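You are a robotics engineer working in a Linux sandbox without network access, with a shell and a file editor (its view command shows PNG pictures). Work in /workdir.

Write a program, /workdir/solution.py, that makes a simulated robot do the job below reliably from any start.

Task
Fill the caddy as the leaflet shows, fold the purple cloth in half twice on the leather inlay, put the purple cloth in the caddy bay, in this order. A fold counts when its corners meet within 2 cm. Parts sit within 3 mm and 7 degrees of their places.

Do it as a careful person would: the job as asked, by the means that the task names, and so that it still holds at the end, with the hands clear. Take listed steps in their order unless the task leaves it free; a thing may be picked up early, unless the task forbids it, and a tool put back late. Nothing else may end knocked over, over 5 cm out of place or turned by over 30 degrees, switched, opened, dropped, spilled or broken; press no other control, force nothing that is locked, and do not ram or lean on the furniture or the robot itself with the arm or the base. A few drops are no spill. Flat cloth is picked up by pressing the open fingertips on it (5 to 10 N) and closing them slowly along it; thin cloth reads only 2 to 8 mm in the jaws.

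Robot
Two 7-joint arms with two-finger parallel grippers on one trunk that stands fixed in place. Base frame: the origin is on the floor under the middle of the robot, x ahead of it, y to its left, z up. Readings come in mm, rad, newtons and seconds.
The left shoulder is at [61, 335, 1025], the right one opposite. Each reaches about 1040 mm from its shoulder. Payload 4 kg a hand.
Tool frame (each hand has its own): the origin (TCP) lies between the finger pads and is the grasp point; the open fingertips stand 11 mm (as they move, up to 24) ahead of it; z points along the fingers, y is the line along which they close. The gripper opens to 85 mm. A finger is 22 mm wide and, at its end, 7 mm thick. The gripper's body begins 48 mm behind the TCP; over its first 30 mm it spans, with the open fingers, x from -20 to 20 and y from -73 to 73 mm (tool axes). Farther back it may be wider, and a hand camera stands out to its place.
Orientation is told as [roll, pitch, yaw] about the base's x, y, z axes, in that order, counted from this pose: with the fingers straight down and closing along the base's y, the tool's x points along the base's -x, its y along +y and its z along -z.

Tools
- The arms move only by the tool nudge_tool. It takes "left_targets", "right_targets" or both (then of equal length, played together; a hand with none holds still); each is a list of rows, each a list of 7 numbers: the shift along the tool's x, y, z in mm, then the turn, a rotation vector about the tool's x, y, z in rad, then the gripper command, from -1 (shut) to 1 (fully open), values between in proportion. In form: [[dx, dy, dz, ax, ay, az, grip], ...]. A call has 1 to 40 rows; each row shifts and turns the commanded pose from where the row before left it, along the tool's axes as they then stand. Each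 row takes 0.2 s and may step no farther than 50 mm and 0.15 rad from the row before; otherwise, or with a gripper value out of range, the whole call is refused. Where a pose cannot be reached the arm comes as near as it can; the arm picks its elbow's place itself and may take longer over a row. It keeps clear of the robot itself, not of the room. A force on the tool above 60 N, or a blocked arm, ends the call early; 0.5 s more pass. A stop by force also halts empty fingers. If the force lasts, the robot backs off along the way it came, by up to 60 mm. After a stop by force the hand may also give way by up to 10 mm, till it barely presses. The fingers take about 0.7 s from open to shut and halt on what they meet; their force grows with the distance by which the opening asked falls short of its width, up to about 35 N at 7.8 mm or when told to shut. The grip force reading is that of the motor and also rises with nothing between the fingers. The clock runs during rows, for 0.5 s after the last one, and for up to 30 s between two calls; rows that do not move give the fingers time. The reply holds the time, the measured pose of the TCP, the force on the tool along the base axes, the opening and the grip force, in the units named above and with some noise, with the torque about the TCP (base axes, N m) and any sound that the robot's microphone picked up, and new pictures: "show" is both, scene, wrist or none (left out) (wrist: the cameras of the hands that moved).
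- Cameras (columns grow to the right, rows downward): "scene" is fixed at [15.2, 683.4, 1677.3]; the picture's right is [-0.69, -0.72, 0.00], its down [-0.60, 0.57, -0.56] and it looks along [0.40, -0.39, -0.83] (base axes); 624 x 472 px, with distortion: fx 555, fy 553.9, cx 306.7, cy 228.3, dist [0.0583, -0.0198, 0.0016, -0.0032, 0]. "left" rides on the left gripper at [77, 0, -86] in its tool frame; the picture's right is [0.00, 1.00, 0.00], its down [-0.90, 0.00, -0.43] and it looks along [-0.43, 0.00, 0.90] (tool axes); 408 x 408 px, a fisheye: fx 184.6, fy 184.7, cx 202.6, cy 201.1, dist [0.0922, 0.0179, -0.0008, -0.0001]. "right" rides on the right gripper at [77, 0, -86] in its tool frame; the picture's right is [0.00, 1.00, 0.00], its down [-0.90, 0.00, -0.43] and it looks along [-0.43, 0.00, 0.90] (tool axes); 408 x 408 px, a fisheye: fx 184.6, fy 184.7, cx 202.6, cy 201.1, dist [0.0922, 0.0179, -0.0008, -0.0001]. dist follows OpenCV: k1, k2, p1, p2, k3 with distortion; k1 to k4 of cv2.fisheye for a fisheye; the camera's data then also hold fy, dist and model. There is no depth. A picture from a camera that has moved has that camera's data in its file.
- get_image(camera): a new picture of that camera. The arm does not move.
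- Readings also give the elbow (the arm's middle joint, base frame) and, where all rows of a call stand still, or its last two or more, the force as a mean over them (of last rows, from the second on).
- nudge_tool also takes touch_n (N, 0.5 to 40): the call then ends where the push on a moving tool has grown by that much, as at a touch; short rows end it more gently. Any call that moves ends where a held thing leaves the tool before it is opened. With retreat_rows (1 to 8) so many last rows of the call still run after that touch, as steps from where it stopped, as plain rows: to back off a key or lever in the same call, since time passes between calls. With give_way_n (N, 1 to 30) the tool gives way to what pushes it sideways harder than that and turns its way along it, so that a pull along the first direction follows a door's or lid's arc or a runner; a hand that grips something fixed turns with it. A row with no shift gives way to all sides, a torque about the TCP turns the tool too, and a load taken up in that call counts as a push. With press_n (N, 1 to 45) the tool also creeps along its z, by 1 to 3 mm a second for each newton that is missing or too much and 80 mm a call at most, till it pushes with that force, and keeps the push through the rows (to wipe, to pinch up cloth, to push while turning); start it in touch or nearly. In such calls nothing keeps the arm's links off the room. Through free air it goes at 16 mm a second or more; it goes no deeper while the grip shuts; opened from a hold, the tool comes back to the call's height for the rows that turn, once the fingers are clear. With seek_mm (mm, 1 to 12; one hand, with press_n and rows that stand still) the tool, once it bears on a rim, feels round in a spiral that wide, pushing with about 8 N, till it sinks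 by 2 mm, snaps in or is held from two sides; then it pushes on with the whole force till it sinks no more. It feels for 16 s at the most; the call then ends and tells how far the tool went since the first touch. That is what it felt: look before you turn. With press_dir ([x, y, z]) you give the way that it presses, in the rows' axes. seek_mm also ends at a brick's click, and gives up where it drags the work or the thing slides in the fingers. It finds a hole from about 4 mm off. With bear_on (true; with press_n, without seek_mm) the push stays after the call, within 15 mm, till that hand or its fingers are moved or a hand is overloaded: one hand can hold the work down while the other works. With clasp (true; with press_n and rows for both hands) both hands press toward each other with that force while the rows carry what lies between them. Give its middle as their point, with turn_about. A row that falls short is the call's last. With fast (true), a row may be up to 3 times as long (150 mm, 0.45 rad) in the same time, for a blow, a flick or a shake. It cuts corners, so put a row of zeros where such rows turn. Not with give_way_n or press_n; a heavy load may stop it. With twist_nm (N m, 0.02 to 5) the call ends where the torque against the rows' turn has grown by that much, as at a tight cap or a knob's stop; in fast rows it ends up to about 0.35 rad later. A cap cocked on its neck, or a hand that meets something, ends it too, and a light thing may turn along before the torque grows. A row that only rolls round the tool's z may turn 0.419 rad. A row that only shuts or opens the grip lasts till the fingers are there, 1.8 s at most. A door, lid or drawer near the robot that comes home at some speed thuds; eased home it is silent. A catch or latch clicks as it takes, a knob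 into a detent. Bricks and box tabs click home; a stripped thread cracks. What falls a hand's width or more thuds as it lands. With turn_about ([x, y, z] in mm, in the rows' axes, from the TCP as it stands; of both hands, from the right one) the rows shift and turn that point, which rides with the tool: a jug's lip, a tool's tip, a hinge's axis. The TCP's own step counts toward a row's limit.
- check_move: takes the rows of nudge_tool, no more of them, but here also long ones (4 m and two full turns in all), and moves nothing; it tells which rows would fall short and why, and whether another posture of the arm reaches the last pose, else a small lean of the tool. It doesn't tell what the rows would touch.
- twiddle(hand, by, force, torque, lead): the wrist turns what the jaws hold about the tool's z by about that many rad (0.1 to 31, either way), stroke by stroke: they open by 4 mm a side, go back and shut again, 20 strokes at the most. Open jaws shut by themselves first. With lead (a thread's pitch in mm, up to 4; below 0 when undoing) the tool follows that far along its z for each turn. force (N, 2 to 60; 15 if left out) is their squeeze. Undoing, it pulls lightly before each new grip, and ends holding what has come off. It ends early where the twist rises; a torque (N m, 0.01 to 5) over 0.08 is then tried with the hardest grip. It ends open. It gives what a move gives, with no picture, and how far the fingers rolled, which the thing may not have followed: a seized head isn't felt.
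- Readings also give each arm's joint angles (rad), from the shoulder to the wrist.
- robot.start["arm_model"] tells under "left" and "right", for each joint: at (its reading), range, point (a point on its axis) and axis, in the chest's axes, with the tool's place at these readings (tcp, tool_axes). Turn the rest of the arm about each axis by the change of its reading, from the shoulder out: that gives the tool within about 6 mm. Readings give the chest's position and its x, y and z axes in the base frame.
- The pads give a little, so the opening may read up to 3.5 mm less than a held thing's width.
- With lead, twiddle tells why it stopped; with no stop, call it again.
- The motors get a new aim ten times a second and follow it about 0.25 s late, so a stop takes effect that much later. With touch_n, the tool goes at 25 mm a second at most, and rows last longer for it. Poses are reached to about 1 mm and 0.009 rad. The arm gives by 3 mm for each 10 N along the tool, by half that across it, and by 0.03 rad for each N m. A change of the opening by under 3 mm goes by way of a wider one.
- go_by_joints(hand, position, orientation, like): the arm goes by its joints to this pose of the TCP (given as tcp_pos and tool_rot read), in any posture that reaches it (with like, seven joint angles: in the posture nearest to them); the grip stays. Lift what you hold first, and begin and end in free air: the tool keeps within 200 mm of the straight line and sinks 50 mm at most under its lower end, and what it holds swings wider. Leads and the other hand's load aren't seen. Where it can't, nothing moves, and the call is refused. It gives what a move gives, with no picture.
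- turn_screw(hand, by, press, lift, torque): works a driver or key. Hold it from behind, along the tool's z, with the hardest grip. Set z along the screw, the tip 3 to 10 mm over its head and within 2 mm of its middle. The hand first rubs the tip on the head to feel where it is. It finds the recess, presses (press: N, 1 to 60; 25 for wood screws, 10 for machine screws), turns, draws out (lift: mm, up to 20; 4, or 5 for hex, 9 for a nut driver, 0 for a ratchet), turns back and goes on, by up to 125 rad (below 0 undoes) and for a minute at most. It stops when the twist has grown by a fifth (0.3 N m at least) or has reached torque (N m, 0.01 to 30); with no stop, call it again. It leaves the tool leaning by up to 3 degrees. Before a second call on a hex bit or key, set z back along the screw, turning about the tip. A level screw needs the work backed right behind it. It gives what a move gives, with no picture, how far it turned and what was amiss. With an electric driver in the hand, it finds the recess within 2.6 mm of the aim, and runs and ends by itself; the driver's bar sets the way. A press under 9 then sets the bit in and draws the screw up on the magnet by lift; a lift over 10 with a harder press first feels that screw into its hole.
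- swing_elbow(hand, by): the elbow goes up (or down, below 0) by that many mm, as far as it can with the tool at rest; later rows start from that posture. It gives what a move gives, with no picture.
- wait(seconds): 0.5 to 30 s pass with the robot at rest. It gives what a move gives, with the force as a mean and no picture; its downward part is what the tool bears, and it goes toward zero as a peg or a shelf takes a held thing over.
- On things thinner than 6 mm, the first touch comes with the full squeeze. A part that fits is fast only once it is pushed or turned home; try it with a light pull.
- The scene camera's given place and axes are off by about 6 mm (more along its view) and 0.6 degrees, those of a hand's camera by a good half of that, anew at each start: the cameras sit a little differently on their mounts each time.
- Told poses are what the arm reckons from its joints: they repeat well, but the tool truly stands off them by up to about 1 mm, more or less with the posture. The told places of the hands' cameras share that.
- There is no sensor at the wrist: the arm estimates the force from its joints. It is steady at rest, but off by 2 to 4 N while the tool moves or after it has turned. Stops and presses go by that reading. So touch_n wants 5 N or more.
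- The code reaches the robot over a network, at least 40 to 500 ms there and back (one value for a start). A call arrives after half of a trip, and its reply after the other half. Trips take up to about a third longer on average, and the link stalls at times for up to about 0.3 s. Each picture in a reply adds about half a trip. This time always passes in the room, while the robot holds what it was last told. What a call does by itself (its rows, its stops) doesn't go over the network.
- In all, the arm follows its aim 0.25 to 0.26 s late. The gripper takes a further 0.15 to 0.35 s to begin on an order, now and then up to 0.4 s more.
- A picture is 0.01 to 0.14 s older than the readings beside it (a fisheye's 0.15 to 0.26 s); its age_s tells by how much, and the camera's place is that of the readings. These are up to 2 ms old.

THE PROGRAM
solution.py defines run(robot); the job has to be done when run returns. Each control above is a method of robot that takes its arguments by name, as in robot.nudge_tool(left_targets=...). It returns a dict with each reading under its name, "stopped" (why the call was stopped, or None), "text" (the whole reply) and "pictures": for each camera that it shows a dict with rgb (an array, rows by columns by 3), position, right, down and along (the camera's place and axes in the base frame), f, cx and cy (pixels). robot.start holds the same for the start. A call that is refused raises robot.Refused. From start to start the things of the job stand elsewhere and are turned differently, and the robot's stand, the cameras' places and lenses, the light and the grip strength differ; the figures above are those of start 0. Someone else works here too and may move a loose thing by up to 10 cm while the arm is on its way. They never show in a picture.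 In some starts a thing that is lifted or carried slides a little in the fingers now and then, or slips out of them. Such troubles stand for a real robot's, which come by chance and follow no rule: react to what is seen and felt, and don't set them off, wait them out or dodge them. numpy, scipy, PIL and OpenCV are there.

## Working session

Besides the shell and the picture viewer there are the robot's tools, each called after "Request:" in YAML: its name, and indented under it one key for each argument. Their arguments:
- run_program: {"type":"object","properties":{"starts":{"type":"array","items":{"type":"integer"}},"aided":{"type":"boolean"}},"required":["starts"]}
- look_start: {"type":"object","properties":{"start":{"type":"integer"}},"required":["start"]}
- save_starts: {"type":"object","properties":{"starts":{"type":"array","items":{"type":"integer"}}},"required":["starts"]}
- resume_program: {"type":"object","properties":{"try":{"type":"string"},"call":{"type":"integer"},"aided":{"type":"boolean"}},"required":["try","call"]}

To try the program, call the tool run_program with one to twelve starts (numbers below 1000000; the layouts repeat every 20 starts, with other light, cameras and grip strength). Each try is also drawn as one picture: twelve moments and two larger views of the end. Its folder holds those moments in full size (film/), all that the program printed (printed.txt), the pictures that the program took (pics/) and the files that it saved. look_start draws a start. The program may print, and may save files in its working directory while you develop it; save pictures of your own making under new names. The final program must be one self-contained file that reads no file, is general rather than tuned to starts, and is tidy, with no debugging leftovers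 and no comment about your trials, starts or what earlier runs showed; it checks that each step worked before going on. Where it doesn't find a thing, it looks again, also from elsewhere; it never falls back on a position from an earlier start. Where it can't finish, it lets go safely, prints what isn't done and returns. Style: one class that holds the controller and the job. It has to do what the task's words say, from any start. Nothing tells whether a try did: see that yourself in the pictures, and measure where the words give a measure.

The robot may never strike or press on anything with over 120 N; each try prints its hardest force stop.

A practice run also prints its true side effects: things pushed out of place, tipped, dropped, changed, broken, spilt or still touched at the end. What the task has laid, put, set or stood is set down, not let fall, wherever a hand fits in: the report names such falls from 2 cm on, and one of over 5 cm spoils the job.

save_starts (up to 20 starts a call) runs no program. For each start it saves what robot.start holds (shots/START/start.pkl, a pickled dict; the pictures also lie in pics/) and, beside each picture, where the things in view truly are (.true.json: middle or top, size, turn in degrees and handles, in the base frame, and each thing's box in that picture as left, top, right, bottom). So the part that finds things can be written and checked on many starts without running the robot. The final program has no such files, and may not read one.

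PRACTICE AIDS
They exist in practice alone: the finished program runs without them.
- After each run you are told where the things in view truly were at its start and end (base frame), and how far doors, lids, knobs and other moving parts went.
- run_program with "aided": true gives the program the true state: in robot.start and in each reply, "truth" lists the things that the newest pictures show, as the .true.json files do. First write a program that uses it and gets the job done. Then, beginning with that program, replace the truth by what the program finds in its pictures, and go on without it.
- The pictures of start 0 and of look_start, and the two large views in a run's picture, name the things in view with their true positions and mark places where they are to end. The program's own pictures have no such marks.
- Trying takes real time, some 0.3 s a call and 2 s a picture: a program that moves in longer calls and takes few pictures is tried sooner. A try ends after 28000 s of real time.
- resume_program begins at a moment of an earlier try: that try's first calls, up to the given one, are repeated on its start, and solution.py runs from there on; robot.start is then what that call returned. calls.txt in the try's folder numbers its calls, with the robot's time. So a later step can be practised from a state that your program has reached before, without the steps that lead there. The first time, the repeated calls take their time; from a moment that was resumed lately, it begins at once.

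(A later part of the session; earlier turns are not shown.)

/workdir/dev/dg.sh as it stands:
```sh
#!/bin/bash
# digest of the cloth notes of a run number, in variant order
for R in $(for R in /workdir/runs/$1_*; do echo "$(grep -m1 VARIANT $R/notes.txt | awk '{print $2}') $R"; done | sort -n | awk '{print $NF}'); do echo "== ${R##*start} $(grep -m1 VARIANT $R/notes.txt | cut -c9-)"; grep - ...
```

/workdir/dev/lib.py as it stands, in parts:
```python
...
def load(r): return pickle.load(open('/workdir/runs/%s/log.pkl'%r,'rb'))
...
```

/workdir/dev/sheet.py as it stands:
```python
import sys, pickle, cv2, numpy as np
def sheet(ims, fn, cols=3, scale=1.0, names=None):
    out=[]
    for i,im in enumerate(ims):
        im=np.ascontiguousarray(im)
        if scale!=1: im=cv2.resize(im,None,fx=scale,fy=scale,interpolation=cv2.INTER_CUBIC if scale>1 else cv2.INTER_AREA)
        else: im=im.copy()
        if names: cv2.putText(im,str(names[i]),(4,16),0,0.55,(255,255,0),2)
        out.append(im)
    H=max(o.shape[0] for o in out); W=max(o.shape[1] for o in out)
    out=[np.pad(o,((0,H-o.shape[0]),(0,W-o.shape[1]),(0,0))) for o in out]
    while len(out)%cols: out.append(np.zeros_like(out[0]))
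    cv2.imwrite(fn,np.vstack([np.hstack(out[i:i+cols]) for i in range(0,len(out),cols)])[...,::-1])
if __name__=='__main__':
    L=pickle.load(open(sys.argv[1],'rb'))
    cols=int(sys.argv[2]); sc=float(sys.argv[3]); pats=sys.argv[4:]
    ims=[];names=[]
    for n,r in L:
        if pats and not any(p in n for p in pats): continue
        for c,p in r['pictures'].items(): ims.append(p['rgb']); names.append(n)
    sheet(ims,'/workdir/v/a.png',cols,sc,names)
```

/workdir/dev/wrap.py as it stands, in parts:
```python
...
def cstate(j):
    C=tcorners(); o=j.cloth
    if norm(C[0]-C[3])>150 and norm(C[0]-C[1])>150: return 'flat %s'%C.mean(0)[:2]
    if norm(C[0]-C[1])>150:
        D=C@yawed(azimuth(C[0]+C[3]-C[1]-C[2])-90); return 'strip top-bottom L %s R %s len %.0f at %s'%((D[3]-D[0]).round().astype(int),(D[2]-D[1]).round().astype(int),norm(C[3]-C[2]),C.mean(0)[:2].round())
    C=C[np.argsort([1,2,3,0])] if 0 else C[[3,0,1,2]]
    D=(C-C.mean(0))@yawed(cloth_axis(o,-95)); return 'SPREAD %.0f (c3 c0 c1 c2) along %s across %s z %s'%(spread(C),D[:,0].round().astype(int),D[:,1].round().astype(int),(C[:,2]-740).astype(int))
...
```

```bash
cd /workdir && ./dev/dg.sh 087 '^cloth|c0 |cdown|pinch_middle' | head -90; ls runs/093_start295 runs/093_start295/film; tail -3 runs/093_start295/calls.txt | cut -c1-200; tail -2 runs/093_start295/notes.txt
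```

```text
== 260 
== 262 
cloth 219 size [129 257] strip L [8 -5 -1] R [12 -4 0]
cloth 244 size [131 133] SPREAD 18 al [3 0 4 -6] ac [3 -9 -2 9] z [2 3 1 2]
 pinch_middle True 10 12 () edges 50.8 -71.9
 c0 256 w 4.9 al [-65 -68 -61 -74] ac [-36 -41 -39 -34] z [-5 -1 -5 -5]
 cdown 260 w 4.9 al [-63 -68 -54 -73] ac [-37 -40 -44 -37] z [-3 1 -2 -4]
cloth 264 size [111 138] SPREAD 23 al [0 -2 12 -9] ac [4 -5 -4 5] z [7 9 7 6]
cloth 270 size [118 138] SPREAD 22 al [-1 -1 11 -9] ac [4 -8 -3 7] z [7 9 7 6]
== 263 
cloth 238 size [130 258] strip L [9 -3 -1] R [4 -2 0]
cloth 265 size [132 130] SPREAD 14 al [-2 -2 7 -3] ac [2 -6 -3 7] z [2 4 1 1]
 pinch_middle False 10 12 () edges 51.1 -73.3
cloth 272 size [131 128] SPREAD 14 al [-2 -2 7 -3] ac [2 -6 -3 7] z [2 4 1 1]
 pinch_middle True 10 8 () edges 54.5 -67.8
 c0 285 w 6.0 al [-66 -57 -55 -67] ac [-46 -51 -51 -45] z [-4 -2 -5 -4]
 cdown 289 w 6.0 al [-66 -69 -55 -64] ac [-46 -38 -52 -49] z [-9 -7 -10 -10]
cloth 293 size [126 133] SPREAD 14 al [-3 -4 7 0] ac [0 4 -3 -2] z [7 10 6 6]
== 264 
cloth 198 size [129 257] strip L [9 -2 -1] R [4 -2 -1]
cloth 225 size [136 127] SPREAD 17 al [-1 -1 3 -2] ac [0 -9 2 8] z [1 4 1 1]
 pinch_middle True 10 12 () edges 51.9 -71.6
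 c0 236 w 3.5 al [-65 -59 -63 -69] ac [-56 -46 -52 -50] z [-6 16 -6 -6]
 cdown 240 w 3.5 al [-69 -55 -67 -71] ac [-52 -51 -49 -50] z [-8 -6 -9 -9]
cloth 244 size [136 125] SPREAD 19 al [-2 2 2 -2] ac [0 -11 4 7] z [6 8 6 6]
== 265 
cloth 249 size [130 259] strip L [9 -2 -1] R [2 0 0]
cloth 276 size [128 132] SPREAD 12 al [-4 -3 6 1] ac [0 -5 -1 6] z [2 4 1 1]
 pinch_middle True 10 12 () edges 52.8 -69.6
 c0 285 w 4.0 al [-69 -57 -60 -66] ac [-47 -51 -50 -44] z [0 3 -1 -1]
 cdown 289 w 4.0 al [-73 -69 -63 -68] ac [-38 -39 -43 -39] z [-9 -7 -10 -10]
cloth 293 size [126 128] SPREAD 14 al [-5 -1 5 1] ac [3 -9 3 4] z [7 10 6 6]
== 267 
== 268 
cloth 197 size [129 254] strip L [8 -3 -1] R [4 -2 0]
cloth 224 size [132 139] SPREAD 10 al [1 0 4 -6] ac [4 -4 1 -2] z [3 4 1 2]
 pinch_middle True 10 12 () edges 49.7 -74.8
 c0 243 w 4.7 al [-61 -64 -60 -70] ac [-51 -44 -53 -59] z [-4 -1 -6 -5]
 cdown 247 w 4.4 al [-63 -66 -52 -67] ac [-50 -42 -61 -64] z [-9 -7 -10 -10]
cloth 253 size [129 138] SPREAD 21 al [0 -5 10 -5] ac [4 10 -5 -8] z [7 9 6 6]
== 269 
cloth 222 size [129 257] strip L [9 -3 -1] R [4 -2 0]
cloth 249 size [131 128] SPREAD 12 al [-2 -2 5 -1] ac [2 -7 -1 5] z [3 4 1 2]
 pinch_middle True 10 12 () edges 52.3 -70.9
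 c0 261 w 3.6 al [-66 -56 -62 -65] ac [-49 -53 -49 -47] z [-5 -3 -6 -6]
 cdown 265 w 3.6 al [-68 -71 -61 -66] ac [-44 -35 -49 -45] z [-9 -7 -10 -9]
cloth 269 size [116 128] SPREAD 9 al [-3 -2 4 0] ac [1 -1 0 0] z [7 11 6 6]
cloth 275 size [125 128] SPREAD 10 al [-3 -1 4 0] ac [1 -6 2 3] z [7 10 6 6]
== 270 
cloth 256 size [124 266] strip L [20 -7 0] R [-15 -7 -1]
cloth 282 size [113 133] SPREAD 37 al [-1 -2 4 0] ac [-11 -8 26 -8] z [2 2 1 1]
 pinch_middle True 10 12 () edges 43.5 -59.1
 c0 292 w 6.1 al [-66 -66 -59 -66] ac [-33 -30 -6 -30] z [-2 0 -3 -2]
 cdown 296 w 4.8 al [-66 -66 -55 -61] ac [-35 -29 -16 -35] z [-9 -8 -10 -10]
cloth 300 size [104 138] SPREAD 21 al [-4 -4 6 1] ac [-6 0 12 -7] z [6 9 5 6]
cloth 306 size [110 134] SPREAD 20 al [-4 -4 7 2] ac [-4 -4 13 -5] z [6 9 5 6]
cloth 312 size [122 131] SPREAD 35 al [-5 -3 7 1] ac [0 -17 17 0] z [6 7 5 6]
== 272 
cloth 211 size [130 254] strip L [7 -2 -1] R [2 -1 0]
cloth 237 size [130 129] SPREAD 16 al [-2 -2 6 -2] ac [0 -8 -1 8] z [2 3 1 2]
 pinch_middle True 10 12 () edges 54.8 -67.8
 c0 251 w 5.2 al [-65 -67 -54 -67] ac [-40 -46 -44 -37] z [-6 -4 -7 -6]
 cdown 255 w 4.3 al [-67 -70 -54 -65] ac [-36 -41 -44 -37] z [-11 -8 -11 -11]
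cloth 261 size [108 132] SPREAD 14 al [-3 -4 9 -2] ac [4 -5 -3 4] z [8 9 6 6]
cloth 267 size [121 129] SPREAD 13 al [-3 -3 8 -2] ac [2 -7 -2 6] z [7 9 6 6]
== 273 
cloth 206 size [133 261] strip L [1 -9 -1] R [3 -9 0]
cloth 232 size [129 129] SPREAD 23 al [-4 -4 13 -5] ac [3 -3 -7 7] z [1 3 1 1]
 pinch_middle True 10 12 () edges 52.0 -71.4
 c0 243 w 3.7 al [-64 -56 -44 -64] ac [-54 -55 -64 -52] z [-7 -4 -7 -7]
 cdown 247 w 3.7 al [-70 -70 -44 -66] ac [-47 -44 -62 -50] z [-10 -9 -10 -10]
cloth 251 size [112 134] SPREAD 33 al [-6 -8 18 -3] ac [3 7 -12 1] z [6 8 6 6]
cloth 257 size [111 134] SPREAD 32 al [-6 -8 18 -3] ac [4 7 -12 2] z [6 8 6 6]
cloth 263 size [121 135] SPREAD 32 al [-6 -9 18 -3] ac [4 6 -11 2] z [6 8 6 6]
== 275 
runs/093_start295:
calls.txt
film
film.png
log.pkl
notes.txt
pics
printed.txt
snap.pkl
solution.py
state.pkl

runs/093_start295/film:
00_0s.png
01_30s.png
02_66s.png
03_102s.png
04_127s.png
05_181s.png
06_223s.png
07_315s.png
08_388s.png
09_483s.png
10_666s.png
11_722s.png
313 720.1 s nudge_tool
314 721.1 s nudge_tool
315 722.3 s nudge_tool
cloth 314 size [124 129] SPREAD 14 (c3 c0 c1 c2) along [-4 -4  5  3] across [ 2 -6  4  0] z [7 9 6 7]
end 315 722.3 elbow 297.1 140
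```

```bash
cd /workdir && ./dev/dg.sh 087 'strip|SPREAD.*z \[[0-4]|pinched|hang|laid' | grep -v "^== 26[07]\|^== 275" | head -84
```

```text
== 262 
 pk pinched 204 w 2.0 2.0 al [-109 -106 112 105] ac [243 -6 -7 242] z [1 1 1 2]
 hang 207 w 2.0 2.0 al [10 8 2 11] ac [242 244 -5 -7] z [16 10 12 11]
 laid 209 w 2.0 2.0 al [-103 -111 -108 -96] ac [238 243 -7 -11] z [1 2 1 1]
cloth 219 size [129 257] strip L [8 -5 -1] R [12 -4 0]
 pk pinched 231 w 8.4 3.2 al [-91 93 94 -86] ac [-14 -6 0 -9] z [2 1 1 1]
 hang 233 w 8.1 3.2 al [-14 -22 7 1] ac [-1 -7 -11 -7] z [15 16 13 10]
 laid 235 w 2.9 3.2 al [-89 -92 -89 -99] ac [-5 -17 -8 2] z [2 4 1 2]
cloth 244 size [131 133] SPREAD 18 al [3 0 4 -6] ac [3 -9 -2 9] z [2 3 1 2]
== 263 
 pk pinched 223 w 2.0 2.0 al [-110 -108 108 106] ac [244 -6 -8 242] z [1 1 1 2]
 hang 226 w 2.0 2.0 al [4 3 1 3] ac [243 246 -3 -4] z [18 12 7 6]
 laid 228 w 2.0 2.0 al [-102 -111 -108 -105] ac [241 244 -6 -8] z [1 2 2 1]
cloth 238 size [130 258] strip L [9 -3 -1] R [4 -2 0]
 pk pinched 251 w 8.8 3.5 al [-93 92 92 -91] ac [-13 -7 -3 -4] z [2 2 1 1]
 hang 253 w 7.2 3.5 al [-11 -15 1 -3] ac [-4 -12 -4 -2] z [16 17 15 13]
 laid 255 w 7.2 3.5 al [-93 -92 -83 -95] ac [-7 -16 -12 -3] z [2 4 1 1]
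cloth 265 size [132 130] SPREAD 14 al [-2 -2 7 -3] ac [2 -6 -3 7] z [2 4 1 1]
cloth 272 size [131 128] SPREAD 14 al [-2 -2 7 -3] ac [2 -6 -3 7] z [2 4 1 1]
== 264 
 pk pinched 182 w 1.9 2.6 al [-111 -106 112 103] ac [244 -5 -6 243] z [1 1 1 2]
 hang 185 w 1.9 1.9 al [10 8 1 8] ac [241 244 -5 -7] z [18 11 13 12]
 laid 187 w 1.9 2.6 al [-102 -111 -109 -106] ac [242 244 -5 -7] z [1 2 2 1]
cloth 198 size [129 257] strip L [9 -2 -1] R [4 -2 -1]
 pk pinched 211 w 8.3 3.2 al [-93 91 91 -89] ac [-13 -9 -6 -5] z [2 1 1 1]
 hang 213 w 4.5 3.2 al [3 -12 10 -1] ac [-2 -8 5 7] z [16 15 14 12]
 laid 215 w 4.5 3.2 al [-92 -94 -89 -94] ac [-3 -12 -1 6] z [1 4 1 1]
cloth 225 size [136 127] SPREAD 17 al [-1 -1 3 -2] ac [0 -9 2 8] z [1 4 1 1]
== 265 
 pk pinched 233 w 2.1 2.3 al [-111 -108 106 105] ac [244 -5 -7 242] z [1 1 1 2]
 hang 236 w 2.1 2.1 al [10 -1 -12 -1] ac [241 244 -5 -5] z [17 10 13 10]
 laid 238 w 2.1 2.1 al [-102 -111 -110 -108] ac [243 245 -5 -5] z [1 2 2 1]
cloth 249 size [130 259] strip L [9 -2 -1] R [2 0 0]
 pk pinched 262 w 2.7 3.1 al [-93 90 86 -87] ac [-10 -11 -11 -5] z [2 2 1 1]
 hang 264 w 2.7 3.1 al [-8 -14 14 12] ac [-2 -3 -5 1] z [14 14 18 15]
 laid 266 w 2.7 3.1 al [-92 -93 -82 -88] ac [-7 -10 -7 -2] z [2 3 1 1]
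cloth 276 size [128 132] SPREAD 12 al [-4 -3 6 1] ac [0 -5 -1 6] z [2 4 1 1]
== 268 
 pk pinched 182 w 2.1 2.9 al [-111 -104 112 105] ac [239 -10 -9 241] z [1 1 1 2]
 hang 185 w 2.1 2.1 al [6 4 -1 0] ac [241 244 -6 -7] z [17 12 9 9]
 laid 187 w 2.1 2.3 al [-103 -111 -108 -105] ac [239 242 -8 -10] z [1 2 2 1]
cloth 197 size [129 254] strip L [8 -3 -1] R [4 -2 0]
 pk pinched 210 w 12.7 12.5 al [-97 88 92 -92] ac [-12 -20 -15 -6] z [2 2 1 1]
 hang 212 w 12.5 12.0 al [-12 -18 3 2] ac [-5 -9 -16 -15] z [15 16 17 7]
 laid 214 w 11.7 12.0 al [-91 -90 -87 -97] ac [-11 -19 -14 -18] z [3 4 1 2]
cloth 224 size [132 139] SPREAD 10 al [1 0 4 -6] ac [4 -4 1 -2] z [3 4 1 2]
== 269 
 pk pinched 208 w 2.0 2.4 al [-112 -105 112 104] ac [242 -8 -7 242] z [1 1 1 2]
 hang 211 w 2.0 2.0 al [4 2 1 8] ac [241 245 -5 -6] z [18 12 10 9]
 laid 213 w 2.0 2.4 al [-103 -111 -110 -105] ac [240 244 -6 -9] z [1 2 1 1]
cloth 222 size [129 257] strip L [9 -3 -1] R [4 -2 0]
 pk pinched 235 w 2.8 4.0 al [-92 91 91 -89] ac [-18 -9 -6 -10] z [2 2 1 1]
 hang 237 w 2.8 3.6 al [-7 -12 -2 -3] ac [-4 -11 -6 -1] z [13 14 14 10]
 laid 239 w 2.8 3.6 al [-95 -95 -89 -94] ac [-6 -14 -10 -3] z [3 4 1 2]
cloth 249 size [131 128] SPREAD 12 al [-2 -2 5 -1] ac [2 -7 -1 5] z [3 4 1 2]
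== 270 
 pk pinched 198 w 2.6 0.0 al [-104 -125 104 87] ac [261 12 -2 247] z [1 1 1 2]
 pk pinched 220 w 3.8 1.9 al [-95 -90 112 87] ac [242 -7 -10 239] z [1 1 1 2]
 pk pinched 240 w 2.9 1.6 al [-86 -104 104 89] ac [256 7 -10 239] z [1 1 1 2]
 hang 243 w 2.9 1.6 al [2 4 -14 -20] ac [239 255 8 3] z [36 37 27 10]
 laid 245 w 2.9 1.6 al [-69 -88 -94 -109] ac [247 256 7 2] z [1 1 2 1]
cloth 256 size [124 266] strip L [20 -7 0] R [-15 -7 -1]
 pk pinched 269 w 2.6 3.8 al [-92 91 90 -89] ac [-22 -4 -15 0] z [1 2 1 1]
 hang 271 w 2.6 3.8 al [-13 -15 0 -2] ac [-10 -3 5 -9] z [15 15 15 13]
 laid 273 w 2.6 3.5 al [-93 -94 -88 -92] ac [-10 -7 25 -7] z [1 3 1 1]
cloth 282 size [113 133] SPREAD 37 al [-1 -2 4 0] ac [-11 -8 26 -8] z [2 2 1 1]
== 272 
 pk pinched 197 w 2.0 2.0 al [-107 -104 112 105] ac [244 -7 -7 243] z [1 1 1 2]
 hang 200 w 2.0 2.0 al [0 -9 -18 -1] ac [241 244 -5 -7] z [17 12 14 12]
 laid 202 w 2.0 2.0 al [-103 -110 -107 -105] ac [242 244 -6 -7] z [1 2 1 1]
cloth 211 size [130 254] strip L [7 -2 -1] R [2 -1 0]
 pk pinched 224 w 3.2 4.1 al [-92 91 91 -91] ac [-15 -11 -7 -8] z [2 2 1 1]
 hang 226 w 3.2 3.5 al [-8 -13 -2 -3] ac [-6 -12 -3 1] z [13 14 13 11]
 laid 228 w 3.2 3.5 al [-94 -94 -86 -94] ac [-9 -15 -10 -1] z [2 4 1 2]
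cloth 237 size [130 129] SPREAD 16 al [-2 -2 6 -2] ac [0 -8 -1 8] z [2 3 1 2]
== 273 
 pk pinched 191 w 2.3 2.1 al [-94 -104 111 99] ac [250 0 -5 244] z [1 1 1 2]
 hang 194 w 2.1 2.1 al [9 3 2 11] ac [244 251 2 -3] z [30 21 12 10]
 laid 196 w 2.1 2.1 al [-89 -89 -109 -107] ac [244 254 5 -4] z [1 2 1 1]
cloth 206 size [133 261] strip L [1 -9 -1] R [3 -9 0]
 pk pinched 219 w 3.2 3.7 al [-95 79 90 -88] ac [-7 -8 4 -8] z [2 1 1 1]
 hang 221 w 3.2 3.7 al [-11 -21 1 3] ac [3 1 -11 4] z [14 15 28 12]
 laid 223 w 2.8 3.7 al [-94 -95 -77 -95] ac [-3 -6 -14 0] z [1 3 1 1]
cloth 232 size [129 129] SPREAD 23 al [-4 -4 13 -5] ac [3 -3 -7 7] z [1 3 1 1]
```

```bash
cd /workdir && ls -lt --time-style=+%H:%M dev/m*.py | head -32 | awk '{print $6,$7,$5}' | tr '\n' ';'; echo; grep -l "pinch_middle\|carry_cloth\|LANDING" dev/*.py; for f in m22 m23 m24 m25 m26 m27; do echo "--- $f"; cat dev/$f.py | cut -c1-220 | head -40; done
```

```text
21:55 dev/m30.py 155;21:35 dev/m29.py 823;21:11 dev/m28.py 35;20:50 dev/m27.py 2012;20:33 dev/m26.py 1901;19:33 dev/m25.py 372;19:20 dev/m24.py 132;19:10 dev/m22.py 1993;19:01 dev/m23.py 2469;18:20 dev/m21.py 2152;18:17 dev/m20.py 1192;18:06 dev/m19.py 840;17:47 dev/m18.py 683;17:41 dev/m17.py 2537;17:33 dev/m16.py 1672;17:25 dev/m15.py 1696;17:13 dev/m14.py 1676;16:39 dev/m13.py 1695;15:59 dev/m12.py 888;15:38 dev/m11.py 1269;15:30 dev/m10.py 578;15:03 dev/m9.py 269;14:25 dev/m8.py 2405;13:58 dev/m7.py 1474;13:19 dev/m6.py 762;12:57 dev/m3.py 59;12:57 dev/m0.py 22;12:49 dev/m5.py 1256;12:27 dev/m4.py 1213;11:42 dev/m2.py 905;09:35 dev/m1.py 166;
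dev/m26.py
dev/m27.py
dev/t29.py
dev/t30.py
dev/wrap.py
--- m22
AIM,SH,W,IN_L,IN_R,FP,LEAN=1.3,1,44,12,2,9,{"left":10,"right":0}
def pinch_points(cloth,fold):
    corners = cloth.corners[(cloth.corners @ toward(cloth_axis(cloth, fold.start[2]) + 90)).argsort()]
    side=corners[:2][(corners[:2]@toward(fold.start[2])).argsort()]
    axes=yawed(azimuth(side[1]-side[0])-AIM); middle=side.mean(0)+SH*axes[:,0]+62*axes[:,1]
    border = (cloth.border - middle) @ axes
    across = border[abs(border[:, 0]) < 22, 1]
    return {hand: middle + (across[s * across > 0].mean() - s * inset) * axes[:, 1] for hand, s, inset in zip(HANDS, (1, -1), fold.insets)}
def main(j):
    fold=FOLDS[1]._replace(openings=(W,W),insets=(IN_L,IN_R))
    def show(tag):
        j.move({h:[j.aim[h]] for h in HANDS},show='wrist')
        C=tcorners()[[0,3,2,1]]; D=(C-ftips(j)['right']*[1,1,0]-[0,0,740])@yawed(azimuth(ftips(j)['left']-ftips(j)['right'])-90)
        say('  ',tag,j.robot.n,'w',j.width('left'),j.width('right'),'c0321 along',D[:,0].round().astype(int),'across',D[:,1].round().astype(int),'z',D[:,2].astype(int),'spread %.0f'%spread(C))
    pick,G=j.plan_pinch(fold); j.hover(fold,pick,G); lay=j.plan_lay(fold,pick,G); show('start')
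    P={h:j.grip_poses(h,G[h]._replace(lean=LEAN[h]),pick,W)[0] for h in HANDS}
    j.move({h:[g] for h,g in P.items()},step=15,rest=1); j.settle(P)
    RUB0(j,dict.fromkeys(HANDS,0),FP); show('pinch')
    pick,half=j.pinched_line(fold,ftips(j))
    G={h:g._replace(across=np.sign(g.across)*(half-0.5)) for h,g in G.items()}
    j.move(j.grip_paths(G,j.lift_spots(pick,lay)),step=15,rest=2); show('hang')
    j.move(j.grip_paths(G,lay[1:]),step=15); show('laid')
    j.set_jaws(HANDS,24)
    slant = np.sin(np.radians(lay[-1, 4])) * toward(lay[-1, 3])
    for ahead, up in ((32, 25), (52, 70)):
        spot = lay[-1] + [*(ahead * slant + up * UP), 0, -up * lay[-1, 4] / 250]
        j.leave({hand: poses[0] for hand, poses in j.grip_paths(G, spot).items()}, step=12)
    j.withdraw(); j.look_at_cloth(0.75 * lay[-1] + 0.25 * lay[0])
--- m23
AIM,SH,W,IN_L,IN_R,FP,LEAN=1.3,1,44,12,-3,9,{"left":10,"right":0}
def pinch_points(cloth,fold):
    corners = cloth.corners[(cloth.corners @ toward(cloth_axis(cloth, fold.start[2]) + 90)).argsort()]
    side=corners[:2][(corners[:2]@toward(fold.start[2])).argsort()]
    axes=yawed(azimuth(side[1]-side[0])-AIM); middle=side.mean(0)+SH*axes[:,0]+62*axes[:,1]
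    border = (cloth.border - middle) @ axes
    across = border[abs(border[:, 0]) < 22, 1]
    return {hand: middle + (across[s * across > 0].mean() - s * inset) * axes[:, 1] for hand, s, inset in zip(HANDS, (1, -1), fold.insets)}
def main(j):
    fold=FOLDS[1]._replace(openings=(W,W),insets=(IN_L,IN_R))
    def show(tag):
        j.move({h:[j.aim[h]] for h in HANDS},show='wrist')
        C=tcorners()[[0,3,2,1]]; D=(C-ftips(j)['right']*[1,1,0]-[0,0,740])@yawed(azimuth(ftips(j)['left']-ftips(j)['right'])-90)
        say('  ',tag,j.robot.n,'w',j.width('left'),j.width('right'),'c0321 along',D[:,0].round().astype(int),'across',D[:,1].round().astype(int),'z',D[:,2].astype(int),'spread %.0f'%spread(C))
    pick,G=j.plan_pinch(fold); j.hover(fold,pick,G); lay=j.plan_lay(fold,pick,G); show('start')
    P={h:j.grip_poses(h,G[h]._replace(lean=LEAN[h]),pick,W)[0] for h in HANDS}
    j.move({h:[g] for h,g in P.items()},step=15,rest=1); j.settle(P)
    RUB0(j,dict.fromkeys(HANDS,0),FP); show('pinch')
    for k in range(3):
        if j.width('right')>0.7: break
        inward=np.r_[toward(pick[3]+90),0,0,0]
        pose=j.pose('right'); tip=ftips(j)['right']; tip[2]=TABLE_Z+4
        a=tips_at(tip,pose[3:],0); b=tips_at(tip,pose[3:],22)
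        j.move({'right':[a]},step=5); j.move({'right':[np.r_[b,22]]},rest=3); show('open')
        j.move({'right':[b+3*inward]},step=2,rest=1); j.settle({'right':b+3*inward}); show('in')
        RUB0(j,{'right':0},FP); show('again')
    pick,half=j.pinched_line(fold,ftips(j))
    G={h:g._replace(across=np.sign(g.across)*(half-0.5)) for h,g in G.items()}
    j.move(j.grip_paths(G,j.lift_spots(pick,lay)),step=15,rest=2); show('hang')
    j.move(j.grip_paths(G,lay[1:]),step=15); show('laid')
    j.set_jaws(HANDS,24)
    slant = np.sin(np.radians(lay[-1, 4])) * toward(lay[-1, 3])
    for ahead, up in ((32, 25), (52, 70)):
        spot = lay[-1] + [*(ahead * slant + up * UP), 0, -up * lay[-1, 4] / 250]
        j.leave({hand: poses[0] for hand, poses in j.grip_paths(G, spot).items()}, step=12)
    j.withdraw(); j.look_at_cloth(0.75 * lay[-1] + 0.25 * lay[0])
--- m24
def main(j):
    if j.cloth is None: j.look_at_cloth()
    if j.cloth.area>45000: j.fold_cloth(FOLDS[0])
    j.fold_cloth(FOLDS[1])
--- m25
V={0:(1,44,-4.5),1:(1,19,-4.5),2:(1,19,-4.5),3:(0,19,-5),4:(1,44,-4.5),5:(1,19,-3),6:(1,44,-3),7:(1,19,-6),9:(1,44,-4.5),10:(1,19,-4.5),11:(0,19,-5)}
def main(j):
    v=V[layout()]; say('VARIANT',layout(),v)
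    P=FOLDS[0].pinches; P['left']=P['left']._replace(rolls=bool(v[0]))
    P=FOLDS[1].pinches; P['right']=P['right']._replace(opening=v[1],inset=v[2])
    j.work()
--- m26
def lay(self, fold, grips, lay):
    pick, half = self.pinched_line(fold, self.fingertips())
    grips = {hand: grip._replace(across=np.sign(grip.across) * (half - 0.5)) for hand, grip in grips.items()}
    self.move(self.grip_paths(grips, [pick+[0,0,12,0,0],pick+[0,0,45,0,0]]), step=15); hp(self,'up45')
    self.move(self.grip_paths(grips, self.lift_spots(pick, lay)[1:]), step=15, rest=2); hp(self,'hang')
    self.move(self.grip_paths(grips, lay[1:]), step=15); hp(self,'laid')
    self.set_jaws(HANDS, 24)
    slant = np.sin(np.radians(lay[-1, 4])) * toward(lay[-1, 3])
    for ahead, up in ((32, 25), (52, 70)):
        spot = lay[-1] + [*(ahead * slant + up * UP), 0, -up * lay[-1, 4] / 250]
        self.leave({hand: poses[0] for hand, poses in self.grip_paths(grips, spot).items()}, step=12)
def carry_cloth(self, ahead, aside):
    heading = self.aim['left'][3]
    heading += wrap(self.caddy[3] - heading, 90)
    bay = placed(self.caddy, [*BAY_MIDDLE, -HOLE_DEPTH])
    goal = tips_at(placed(np.r_[bay, heading], [ahead, aside, 11]), [heading, 0, 0])
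    cp(self,'c0'); self.lift_hands(['left'], 130)
    self.go('left', np.r_[goal[:2], self.aim['left'][2], goal[3:]], step=20, rest=2)
    self.go('left', raised(goal,35), step=12); cp(self,'c35')
    self.go('left', goal, step=12); cp(self,'cdown')
    self.spread_out()
CaddyJob.carry_cloth=carry_cloth
def main(j):
    global FOLDS
    i=index(j); W,IR,LEAN=[(44,-4.5,0),(60,13,10),(80,13,10)][i%3]; say('VARIANT',i,W,IR,LEAN)
    quick(j); j.fold_cloth(FOLDS[0])
    k=(125-W/2)/103; path=np.array(FOLDS[1].path,float); path[:,0]*=k; path[:-1,1]*=k
    f=FOLDS[1]._replace(pinches={'left':Pinch(False,12,W,10),'right':Pinch(True,IR,W,LEAN)},path=path)
    CaddyJob.lay=lay
    old=CaddyJob.has_cloth; CaddyJob.has_cloth=lambda s,h,least=0.7,most=14: old(s,h,least,most)
    j.fold_cloth(f); CaddyJob.has_cloth=old
    j.stow_cloth()
--- m27
def lay(self, fold, grips, lay):
    two=fold.cameras>0
    pick, half = self.pinched_line(fold, self.fingertips())
    grips = {hand: grip._replace(across=np.sign(grip.across) * (half - 0.5)) for hand, grip in grips.items()}
    self.move(self.grip_paths(grips, self.lift_spots(pick, lay)), step=15, rest=2); hp(self,'hang')
    self.move(self.grip_paths(grips, lay[1:]), step=15)
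    if not two: hp(self,'laid')
    self.set_jaws(HANDS, 24)
    slant = max(0.77,np.sin(np.radians(lay[-1, 4]))) * toward(lay[-1, 3])
    for ahead, up in ((32, 25), (52, 70)):
        spot = lay[-1] + [*(ahead * slant + up * UP), 0, -up * lay[-1, 4] / 250]
        self.leave({hand: poses[0] for hand, poses in self.grip_paths(grips, spot).items()}, step=12)
def carry_cloth(self, ahead, aside):
    heading = self.aim['left'][3]
    heading += wrap(self.caddy[3] - heading, 90)
    bay = np.r_[placed(self.caddy, [*BAY_MIDDLE, -HOLE_DEPTH]),heading]
    path = [tips_at(placed(bay, [ahead, aside+a, z]), [heading, 0, 0]) for a,z in ((-58,125),(-58,85),(-54,62),(4,18),(0,11))]
    cp(self,'c0'); self.lift_hands(['left'], 130)
    self.go('left', path[0], step=20, rest=2)
    self.go('left', *path[1:3], step=12); cp(self,'c62')
    self.go('left', *path[3:], step=10); cp(self,'cdown')
    self.spread_out()
CaddyJob.carry_cloth=carry_cloth; CaddyJob.lay=lay
def scaled(f,W):
    k=(125-W/2)/103; path=np.array(f.path,float); path[:,0]*=k; path[:-1,1]*=k; return path
def main(j):
    global CARRY_GRIPS
    i=index(j); W=(80,62)[i%2]; A=(15,15,10)[i%3]; say('VARIANT',i,W,A)
    CARRY_GRIPS=((10,A),(10,A-4),(10,A+2))
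    quick(j)
    old=CaddyJob.has_cloth; CaddyJob.has_cloth=lambda s,h,least=0.7,most=14: old(s,h,least,most)
    j.fold_cloth(FOLDS[0]._replace(pinches={h:Pinch(True,11,W,10) for h in HANDS},path=scaled(FOLDS[0],W),leeway=None))
    j.fold_cloth(FOLDS[1]._replace(pinches={'left':Pinch(False,12,80,10),'right':Pinch(True,13,80,10)},path=scaled(FOLDS[1],80)))
    CaddyJob.has_cloth=old
    j.stow_cloth()
```

```bash
cd /workdir && cat > /tmp/a.py <<'E'
import pickle,glob,numpy as np
for R in sorted(glob.glob('runs/087_*')+glob.glob('runs/093_*')):
    try: L=pickle.load(open(R+'/log.pkl','rb'))
    except Exception as e: continue
    out=[]
    for tag,r in L:
        if 'look_at_cloth' in tag:
            t=r['T']['purple cloth']; out.append((r['n'],[round(z-740,1) for z in t['foot_top_z']]))
    print(R[-3:],out)
print(t)
E
python /tmp/a.py; cat dev/pick.py
```

```text
260 []
# pick.py cols scale run:n,n,... -> v/a.png
import sys,pickle
sys.path.insert(0,'/workdir/dev')
from sheet import sheet
ims=[];names=[]
for a in sys.argv[3:]:
    run,ns=a.split(':'); ns=[int(x) for x in ns.split(',')]
    for t,r in pickle.load(open('/workdir/runs/%s/log.pkl'%run,'rb')):
        if r['n'] in ns:
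            for c,p in r['pictures'].items(): ims.append(p['rgb']); names.append('%s %d %s'%(run[-3:],r['n'],c[0]))
sheet(ims,'/workdir/v/a.png',int(sys.argv[1]),float(sys.argv[2]),names)Traceback (most recent call last):
  File "/tmp/a.py", line 8, in <module>
    t=r['T']['purple cloth']; out.append((r['n'],[round(z-740,1) for z in t['foot_top_z']]))
                                                                          ~^^^^^^^^^^^^^^
KeyError: 'foot_top_z'
```

```bash
cd /workdir && cat > /tmp/a.py <<'E'
import pickle,glob,numpy as np
L=pickle.load(open('runs/087_start269/log.pkl','rb'))
for tag,r in L:
    if r['n']>195: print(r['n'],tag, list(r['pictures']))
    if 'look_at_cloth' in tag: t=r['T']['purple cloth']
print(t)
E
python /tmp/a.py; python dev/pick.py 3 1.3 087_start269:213,222,235
```

```text
202 move/fold_cloth/<lambda>/work ['left']
208 move/pk/_rub/pinch ['right', 'left']
209 move/sits_evenly/pinch/fold_cloth/<lambd ['right', 'left']
211 move/hp/has_cloth/lay/fold_cloth ['right', 'left']
213 move/hp/has_cloth/lay/fold_cloth ['right', 'left']
222 move/look_at_cloth/fold_cloth ['left']
228 move/fold_cloth/<lambda>/work ['left']
235 move/pk/_rub/pinch ['right', 'left']
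237 move/hp/has_cloth/lay/fold_cloth ['right', 'left']
239 move/hp/has_cloth/lay/fold_cloth ['right', 'left']
249 move/look_at_cloth/fold_cloth ['left']
251 move/stow_cloth/work/main ['left']
253 move/pinch_middle/stow_cloth ['left']
261 move/cp/lift_hands/carry_cloth/stow_clot ['left']
265 move/cp/spread_out/carry_cloth/stow_clot ['left']
269 move/look_at_cloth/stow_cloth ['left']
275 move/look_at_cloth/smooth_cloth ['left']
{'name': 'purple cloth', 'centre': [366.0, 479.0, 751.0], 'corners': [[305.0, 423.0, 757.0], [418.0, 426.0, 756.0], [424.0, 533.0, 757.0], [307.0, 542.0, 750.0]], 'top_z': 772.0, 'own_corners': [[307.0, 542.0, 750.0], [314.0, 536.0, 746.0], [315.0, 540.0, 746.0], [314.0, 543.0, 747.0]], 'lies_open': 0.24}
```

View /workdir/v/a.png

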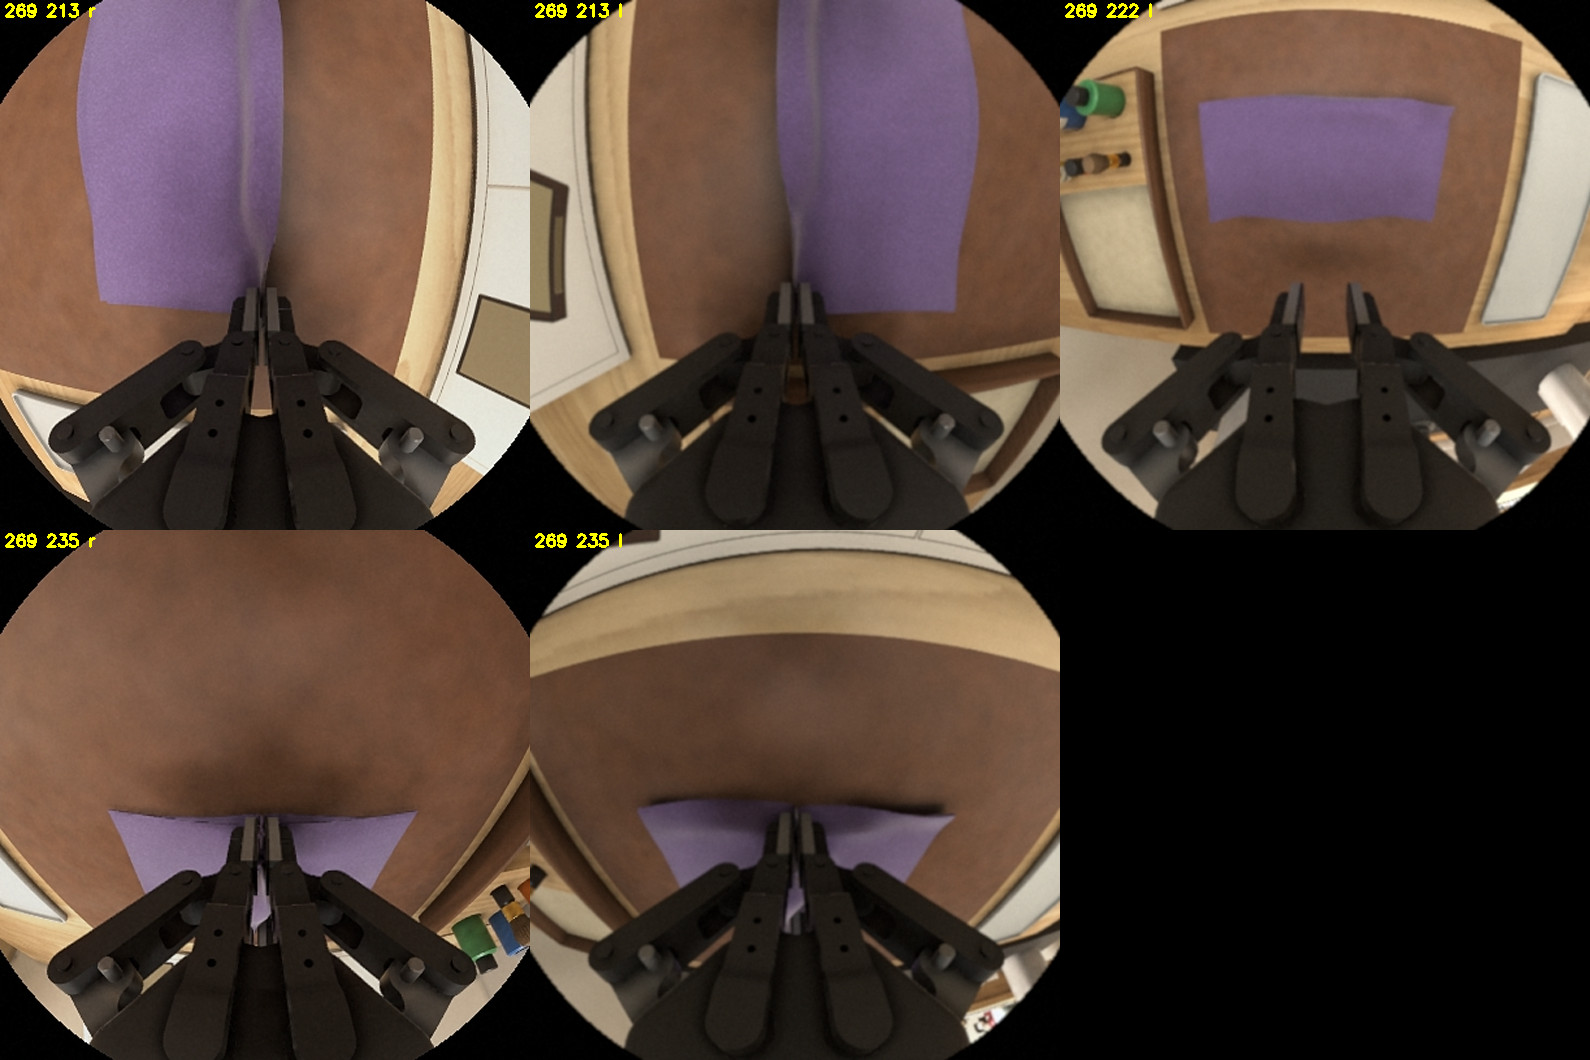

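```bash
cd /workdir && cat > /tmp/a.py <<'E'
import pickle,glob,numpy as np
for R in sorted(glob.glob('runs/087_*')+glob.glob('runs/093_*')):
    try: L=pickle.load(open(R+'/log.pkl','rb'))
    except Exception as e: continue
    out=[]
    for tag,r in L:
        if 'look_at_cloth' in tag:
            t=r['T']['purple cloth']; out.append((int(t['top_z']-740),t['lies_open']))
    print(R[-3:],out)
E
python /tmp/a.py
```

```text
260 []
262 [(2, 1.0), (2, 1.0), (16, 0.54), (32, 0.28), (52, 0.2), (49, 0.21)]
263 [(2, 1.0), (2, 1.0), (15, 0.53), (33, 0.27), (33, 0.27), (35, 0.25)]
264 [(2, 1.0), (2, 1.0), (14, 0.53), (28, 0.27), (29, 0.26)]
265 [(2, 1.0), (2, 1.0), (14, 0.54), (26, 0.26), (28, 0.25)]
267 []
268 [(2, 1.0), (2, 1.0), (15, 0.53), (25, 0.28), (36, 0.26), (36, 0.26)]
269 [(2, 1.0), (2, 1.0), (15, 0.53), (26, 0.27), (33, 0.24), (32, 0.24)]
270 [(2, 1.0), (2, 1.0), (10, 0.99), (16, 0.97), (30, 0.48), (42, 0.21), (50, 0.21), (39, 0.22), (35, 0.24)]
272 [(2, 1.0), (2, 1.0), (15, 0.54), (28, 0.27), (42, 0.21), (42, 0.21), (38, 0.22)]
273 [(2, 1.0), (2, 1.0), (14, 0.54), (22, 0.27), (47, 0.22), (47, 0.22), (39, 0.23)]
275 []
280 [(2, 1.0), (2, 1.0), (18, 0.53), (29, 0.27), (34, 0.25)]
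281 [(2, 1.0), (2, 1.0), (14, 0.53), (24, 0.28), (27, 0.27)]
286 [(2, 1.0), (2, 1.0), (24, 0.52), (32, 0.26), (37, 0.25)]
287 [(2, 1.0), (2, 1.0), (21, 0.52), (35, 0.26), (40, 0.24)]
290 [(2, 1.0), (2, 1.0), (15, 0.53), (22, 0.28), (44, 0.25)]
291 [(2, 1.0), (2, 1.0), (15, 0.53), (32, 0.27), (51, 0.2), (51, 0.2), (49, 0.21), (49, 0.22)]
294 [(2, 1.0), (2, 1.0), (15, 0.53), (28, 0.27), (34, 0.24)]
295 [(2, 1.0), (2, 1.0), (13, 0.53), (30, 0.28), (31, 0.27), (48, 0.18), (48, 0.18), (46, 0.2), (36, 0.22), (42, 0.21), (34, 0.24)]
296 [(2, 1.0), (2, 1.0), (15, 0.95), (16, 0.5), (36, 0.26), (46, 0.23), (46, 0.23)]
297 [(2, 1.0), (2, 1.0), (15, 0.53), (26, 0.27), (39, 0.25)]
298 [(2, 1.0), (2, 1.0), (15, 0.53), (17, 0.52), (33, 0.26), (32, 0.25)]
299 [(2, 1.0), (2, 1.0), (15, 0.53), (33, 0.27), (24, 0.27), (38, 0.23), (34, 0.26)]
```

```bash
cd /workdir && for n in 083 084 085 086; do echo "### $n"; for R in runs/${n}_*; do echo "${R##*start} $(grep -m1 VARIANT $R/notes.txt | cut -c9-) $(grep -m1 strip $R/notes.txt | sed -E 's/.*size//; s/top-bottom//; s/ len.*//; s/ +/ /g')"; done; done; grep -n "rolls" src_086/*.py | cut -c1-200; cat dev/m29.py
```

```text
### 083
runs/083_*  
### 084
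301 6 44 -4.5 0  [127 255] strip L [ 6 -8 -1] R [-7 -7 -1]
306 0 44 -4.5 0  [129 259] strip L [ 9 -2 -1] R [ 4 -1 0]
312 9 44 -4.5 0  [129 253] strip L [ 7 -4 -1] R [ 5 -3 0]
321 7 60 13 10  [129 257] strip L [ 8 -2 -1] R [ 5 -3 0]
326 1 60 13 10  [129 258] strip L [ 9 -2 -1] R [ 3 -1 0]
332 10 60 13 10  [125 256] strip L [ 54 -42 0] R [ 7 0 -1]
341 8 80 13 10  [130 257] strip L [ 9 -3 -1] R [ 3 -3 0]
346 2 80 13 10  [130 257] strip L [ 9 -2 -1] R [ 3 -1 0]
352 11 80 13 10  [129 254] strip L [ 7 -2 -1] R [ 3 -2 0]
366 3 44 -4.5 0  [129 258] strip L [ 8 -3 -1] R [ 3 -2 0]
386 4 60 13 10  [143 259] strip L [15 13 -1] R [-33 15 0]
406 5 80 13 10  [130 258] strip L [ 9 -3 -1] R [ 4 -3 0]
### 085
runs/085_*  
### 086
301 0 80 15  [118 260] strip L [-4 -8 -1] R [ 4 -4 -1]
321 1 62 15  [140 255] strip L [-12 2 -1] R [-21 -1 -1]
341 2 80 10  [123 264] strip L [-19 -15 0] R [ 7 -12 0]
361 3 62 15  [132 258] strip L [-13 -12 0] R [ -2 -12 -1]
381 4 80 15  [130 268] strip L [-23 -26 0] R [ 15 -25 0]
401 5 62 10  [135 255] strip L [-10 -5 0] R [-7 -6 -1]
421 6 80 15  [115 259] strip L [-3 -8 -1] R [ 7 -9 -1]
441 7 62 15  [135 256] strip L [-15 -9 -1] R [ 0 -9 -1]
461 8 80 10  [132 265] strip L [ -7 -21 -7] R [ 0 -20 -1]
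481 9 62 15  [118 258] strip L [21 -2 0] R [ 6 0 -1]
501 10 80 15  [121 269] strip L [-11 -28 0] R [ 9 -27 0]
521 11 62 10  [128 259] strip L [-11 -9 0] R [ 0 -9 -1]
src_086/f_cloth.py:21:        tilts, rolls = np.full(len(spots), -grip.lean * grip.camera), spots[:, 4] * outward
src_086/f_cloth.py:22:        return tips_at(points, np.c_[headings, tilts, rolls], opening)
def variant():
    f='/workdir/dev/queue.txt'; L=open(f).read().strip().split('\n'); open(f,'w').write('\n'.join(L[1:])+'\n'); return L[0]
def main(j):
    v=variant(); W,ins,lean,force=eval(v); say('VARIANT',v)
    fold=FOLDS[0]._replace(opening=W,insets=(ins,ins))
    pick,grips=j.plan_pinch(fold); grips={h:g._replace(lean=lean) for h,g in grips.items()}
    goals={h:j.grip_poses(h,g,pick,W)[0] for h,g in grips.items()}
    j.move({h:[np.r_[raised(g,30),W]] for h,g in goals.items()},rest=3)
    j.move({h:[g] for h,g in goals.items()},step=15,rest=1); j.settle(goals); C0=tcorners()
    RUB0(j,dict.fromkeys(HANDS,0),force); pk(j,'pinched')
    print(v,'w',j.width('left'),j.width('right'),'moved',((tcorners()-C0)@yawed(pick[3]))[:,:2].round().astype(int).tolist(),'z',[round(ftips(j)[h][2]-740,1) for h in HANDS])grep: runs/083_*/notes.txt: No such file or directory
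grep: runs/083_*/notes.txt: No such file or directory
grep: runs/085_*/notes.txt: No such file or directory
grep: runs/085_*/notes.txt: No such file or directory
```

```bash
cd /workdir && ls runs | sed 's/_.*//' | uniq -c | tail -22 | tr '\n' ' '; echo; grep -A8 "^FOLDS" runs/084_start306/solution.py | cut -c1-170; for n in $(seq 60 82); do for R in runs/0${n}_*; do [ -f $R/notes.txt ] && grep -q strip $R/notes.txt && echo "$n ${R##*start} $(grep -A3 '^FOLDS' $R/solution.py | tr -d '\n' | grep -oE '\([0-9]+, [0-9]+, [0-9]+\)\)\),' | head -1) $(grep -m1 strip $R/notes.txt | sed -E 's/.*size//; s/top-bottom//; s/ len.*//; s/ +/ /g')"; done; done | tail -40
```

```text
      1 070       1 071       1 072       1 073       1 074       1 075       1 076       1 077       1 078       1 079       1 080      12 081      12 082      12 084      12 086      12 087       1 088       1 089       1 090       1 091       1 092      12 093 
FOLDS = (
    Fold((340, 200, 0), -1, -3.5, 0.6, 6.5, (CLOTH_SIDE / 2, CLOTH_SIDE),
         {'left': Pinch(True, 9, 44, 10), 'right': Pinch(True, 9, 44, 10)},
         ((0, 125, 0), (0, 122, 0), (10, 115, 0), (60, 92, 0), (100, 65, 0), (135, 32, 0), (160, 12, 0), (170, 5, 0))),
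    Fold((445, 290, -95), 1, 1, -1.3, None, (CLOTH_SIDE / 2, CLOTH_SIDE / 2),
         {'left': Pinch(False, 12, 44, 10), 'right': Pinch(True, -4.5, 44, 0)},
         ((0, 135, 15), (0, 122, 15), (20, 108, 20), (70, 90, 35), (115, 63, 50), (145, 32, 50), (170, 13, 50),
          (185, 5, 50))),
)
62 159 (170, 5, 0))),  [130 258] strip L [ 6 -3 -1] R [13 -6 0]
63 159 (170, 5, 0))),  [129 259] strip L [ 7 -6 -1] R [14 -5 0]
64 159 (170, 5, 0))),  [129 257] strip L [ 6 -3 -1] R [13 -6 0]
79 153 (170, 5, 0))),  [130 259] strip L [ 8 -2 -1] R [ 3 -3 0]
80 153 (170, 5, 0))),  [148 256] strip L [-22 0 -1] R [-31 1 -1]
81 220   [130 258] strip L [ 7 -5 -1] R [11 -4 0]
81 221   [140 255] strip L [ 8 10 -1] R [-29 11 -1]
81 222   [130 258] strip L [ 8 -3 -1] R [ 4 -1 0]
81 223   [131 254] strip L [ 6 -4 -1] R [ 3 -3 0]
81 224   [130 256] strip L [ 8 -5 -1] R [ 6 -3 0]
81 225   [130 257] strip L [ 7 -3 -1] R [ 2 -3 -1]
81 226   [130 259] strip L [ 7 -3 -1] R [ 4 -2 0]
81 227   [130 262] strip L [-5 -8 -1] R [ 3 -8 -1]
81 229   [129 253] strip L [ 7 -2 -1] R [ 3 -2 0]
81 230   [130 257] strip L [ 9 -4 -1] R [ 2 -2 0]
81 231   [130 258] strip L [ 7 -2 -1] R [ 4 -2 0]
```

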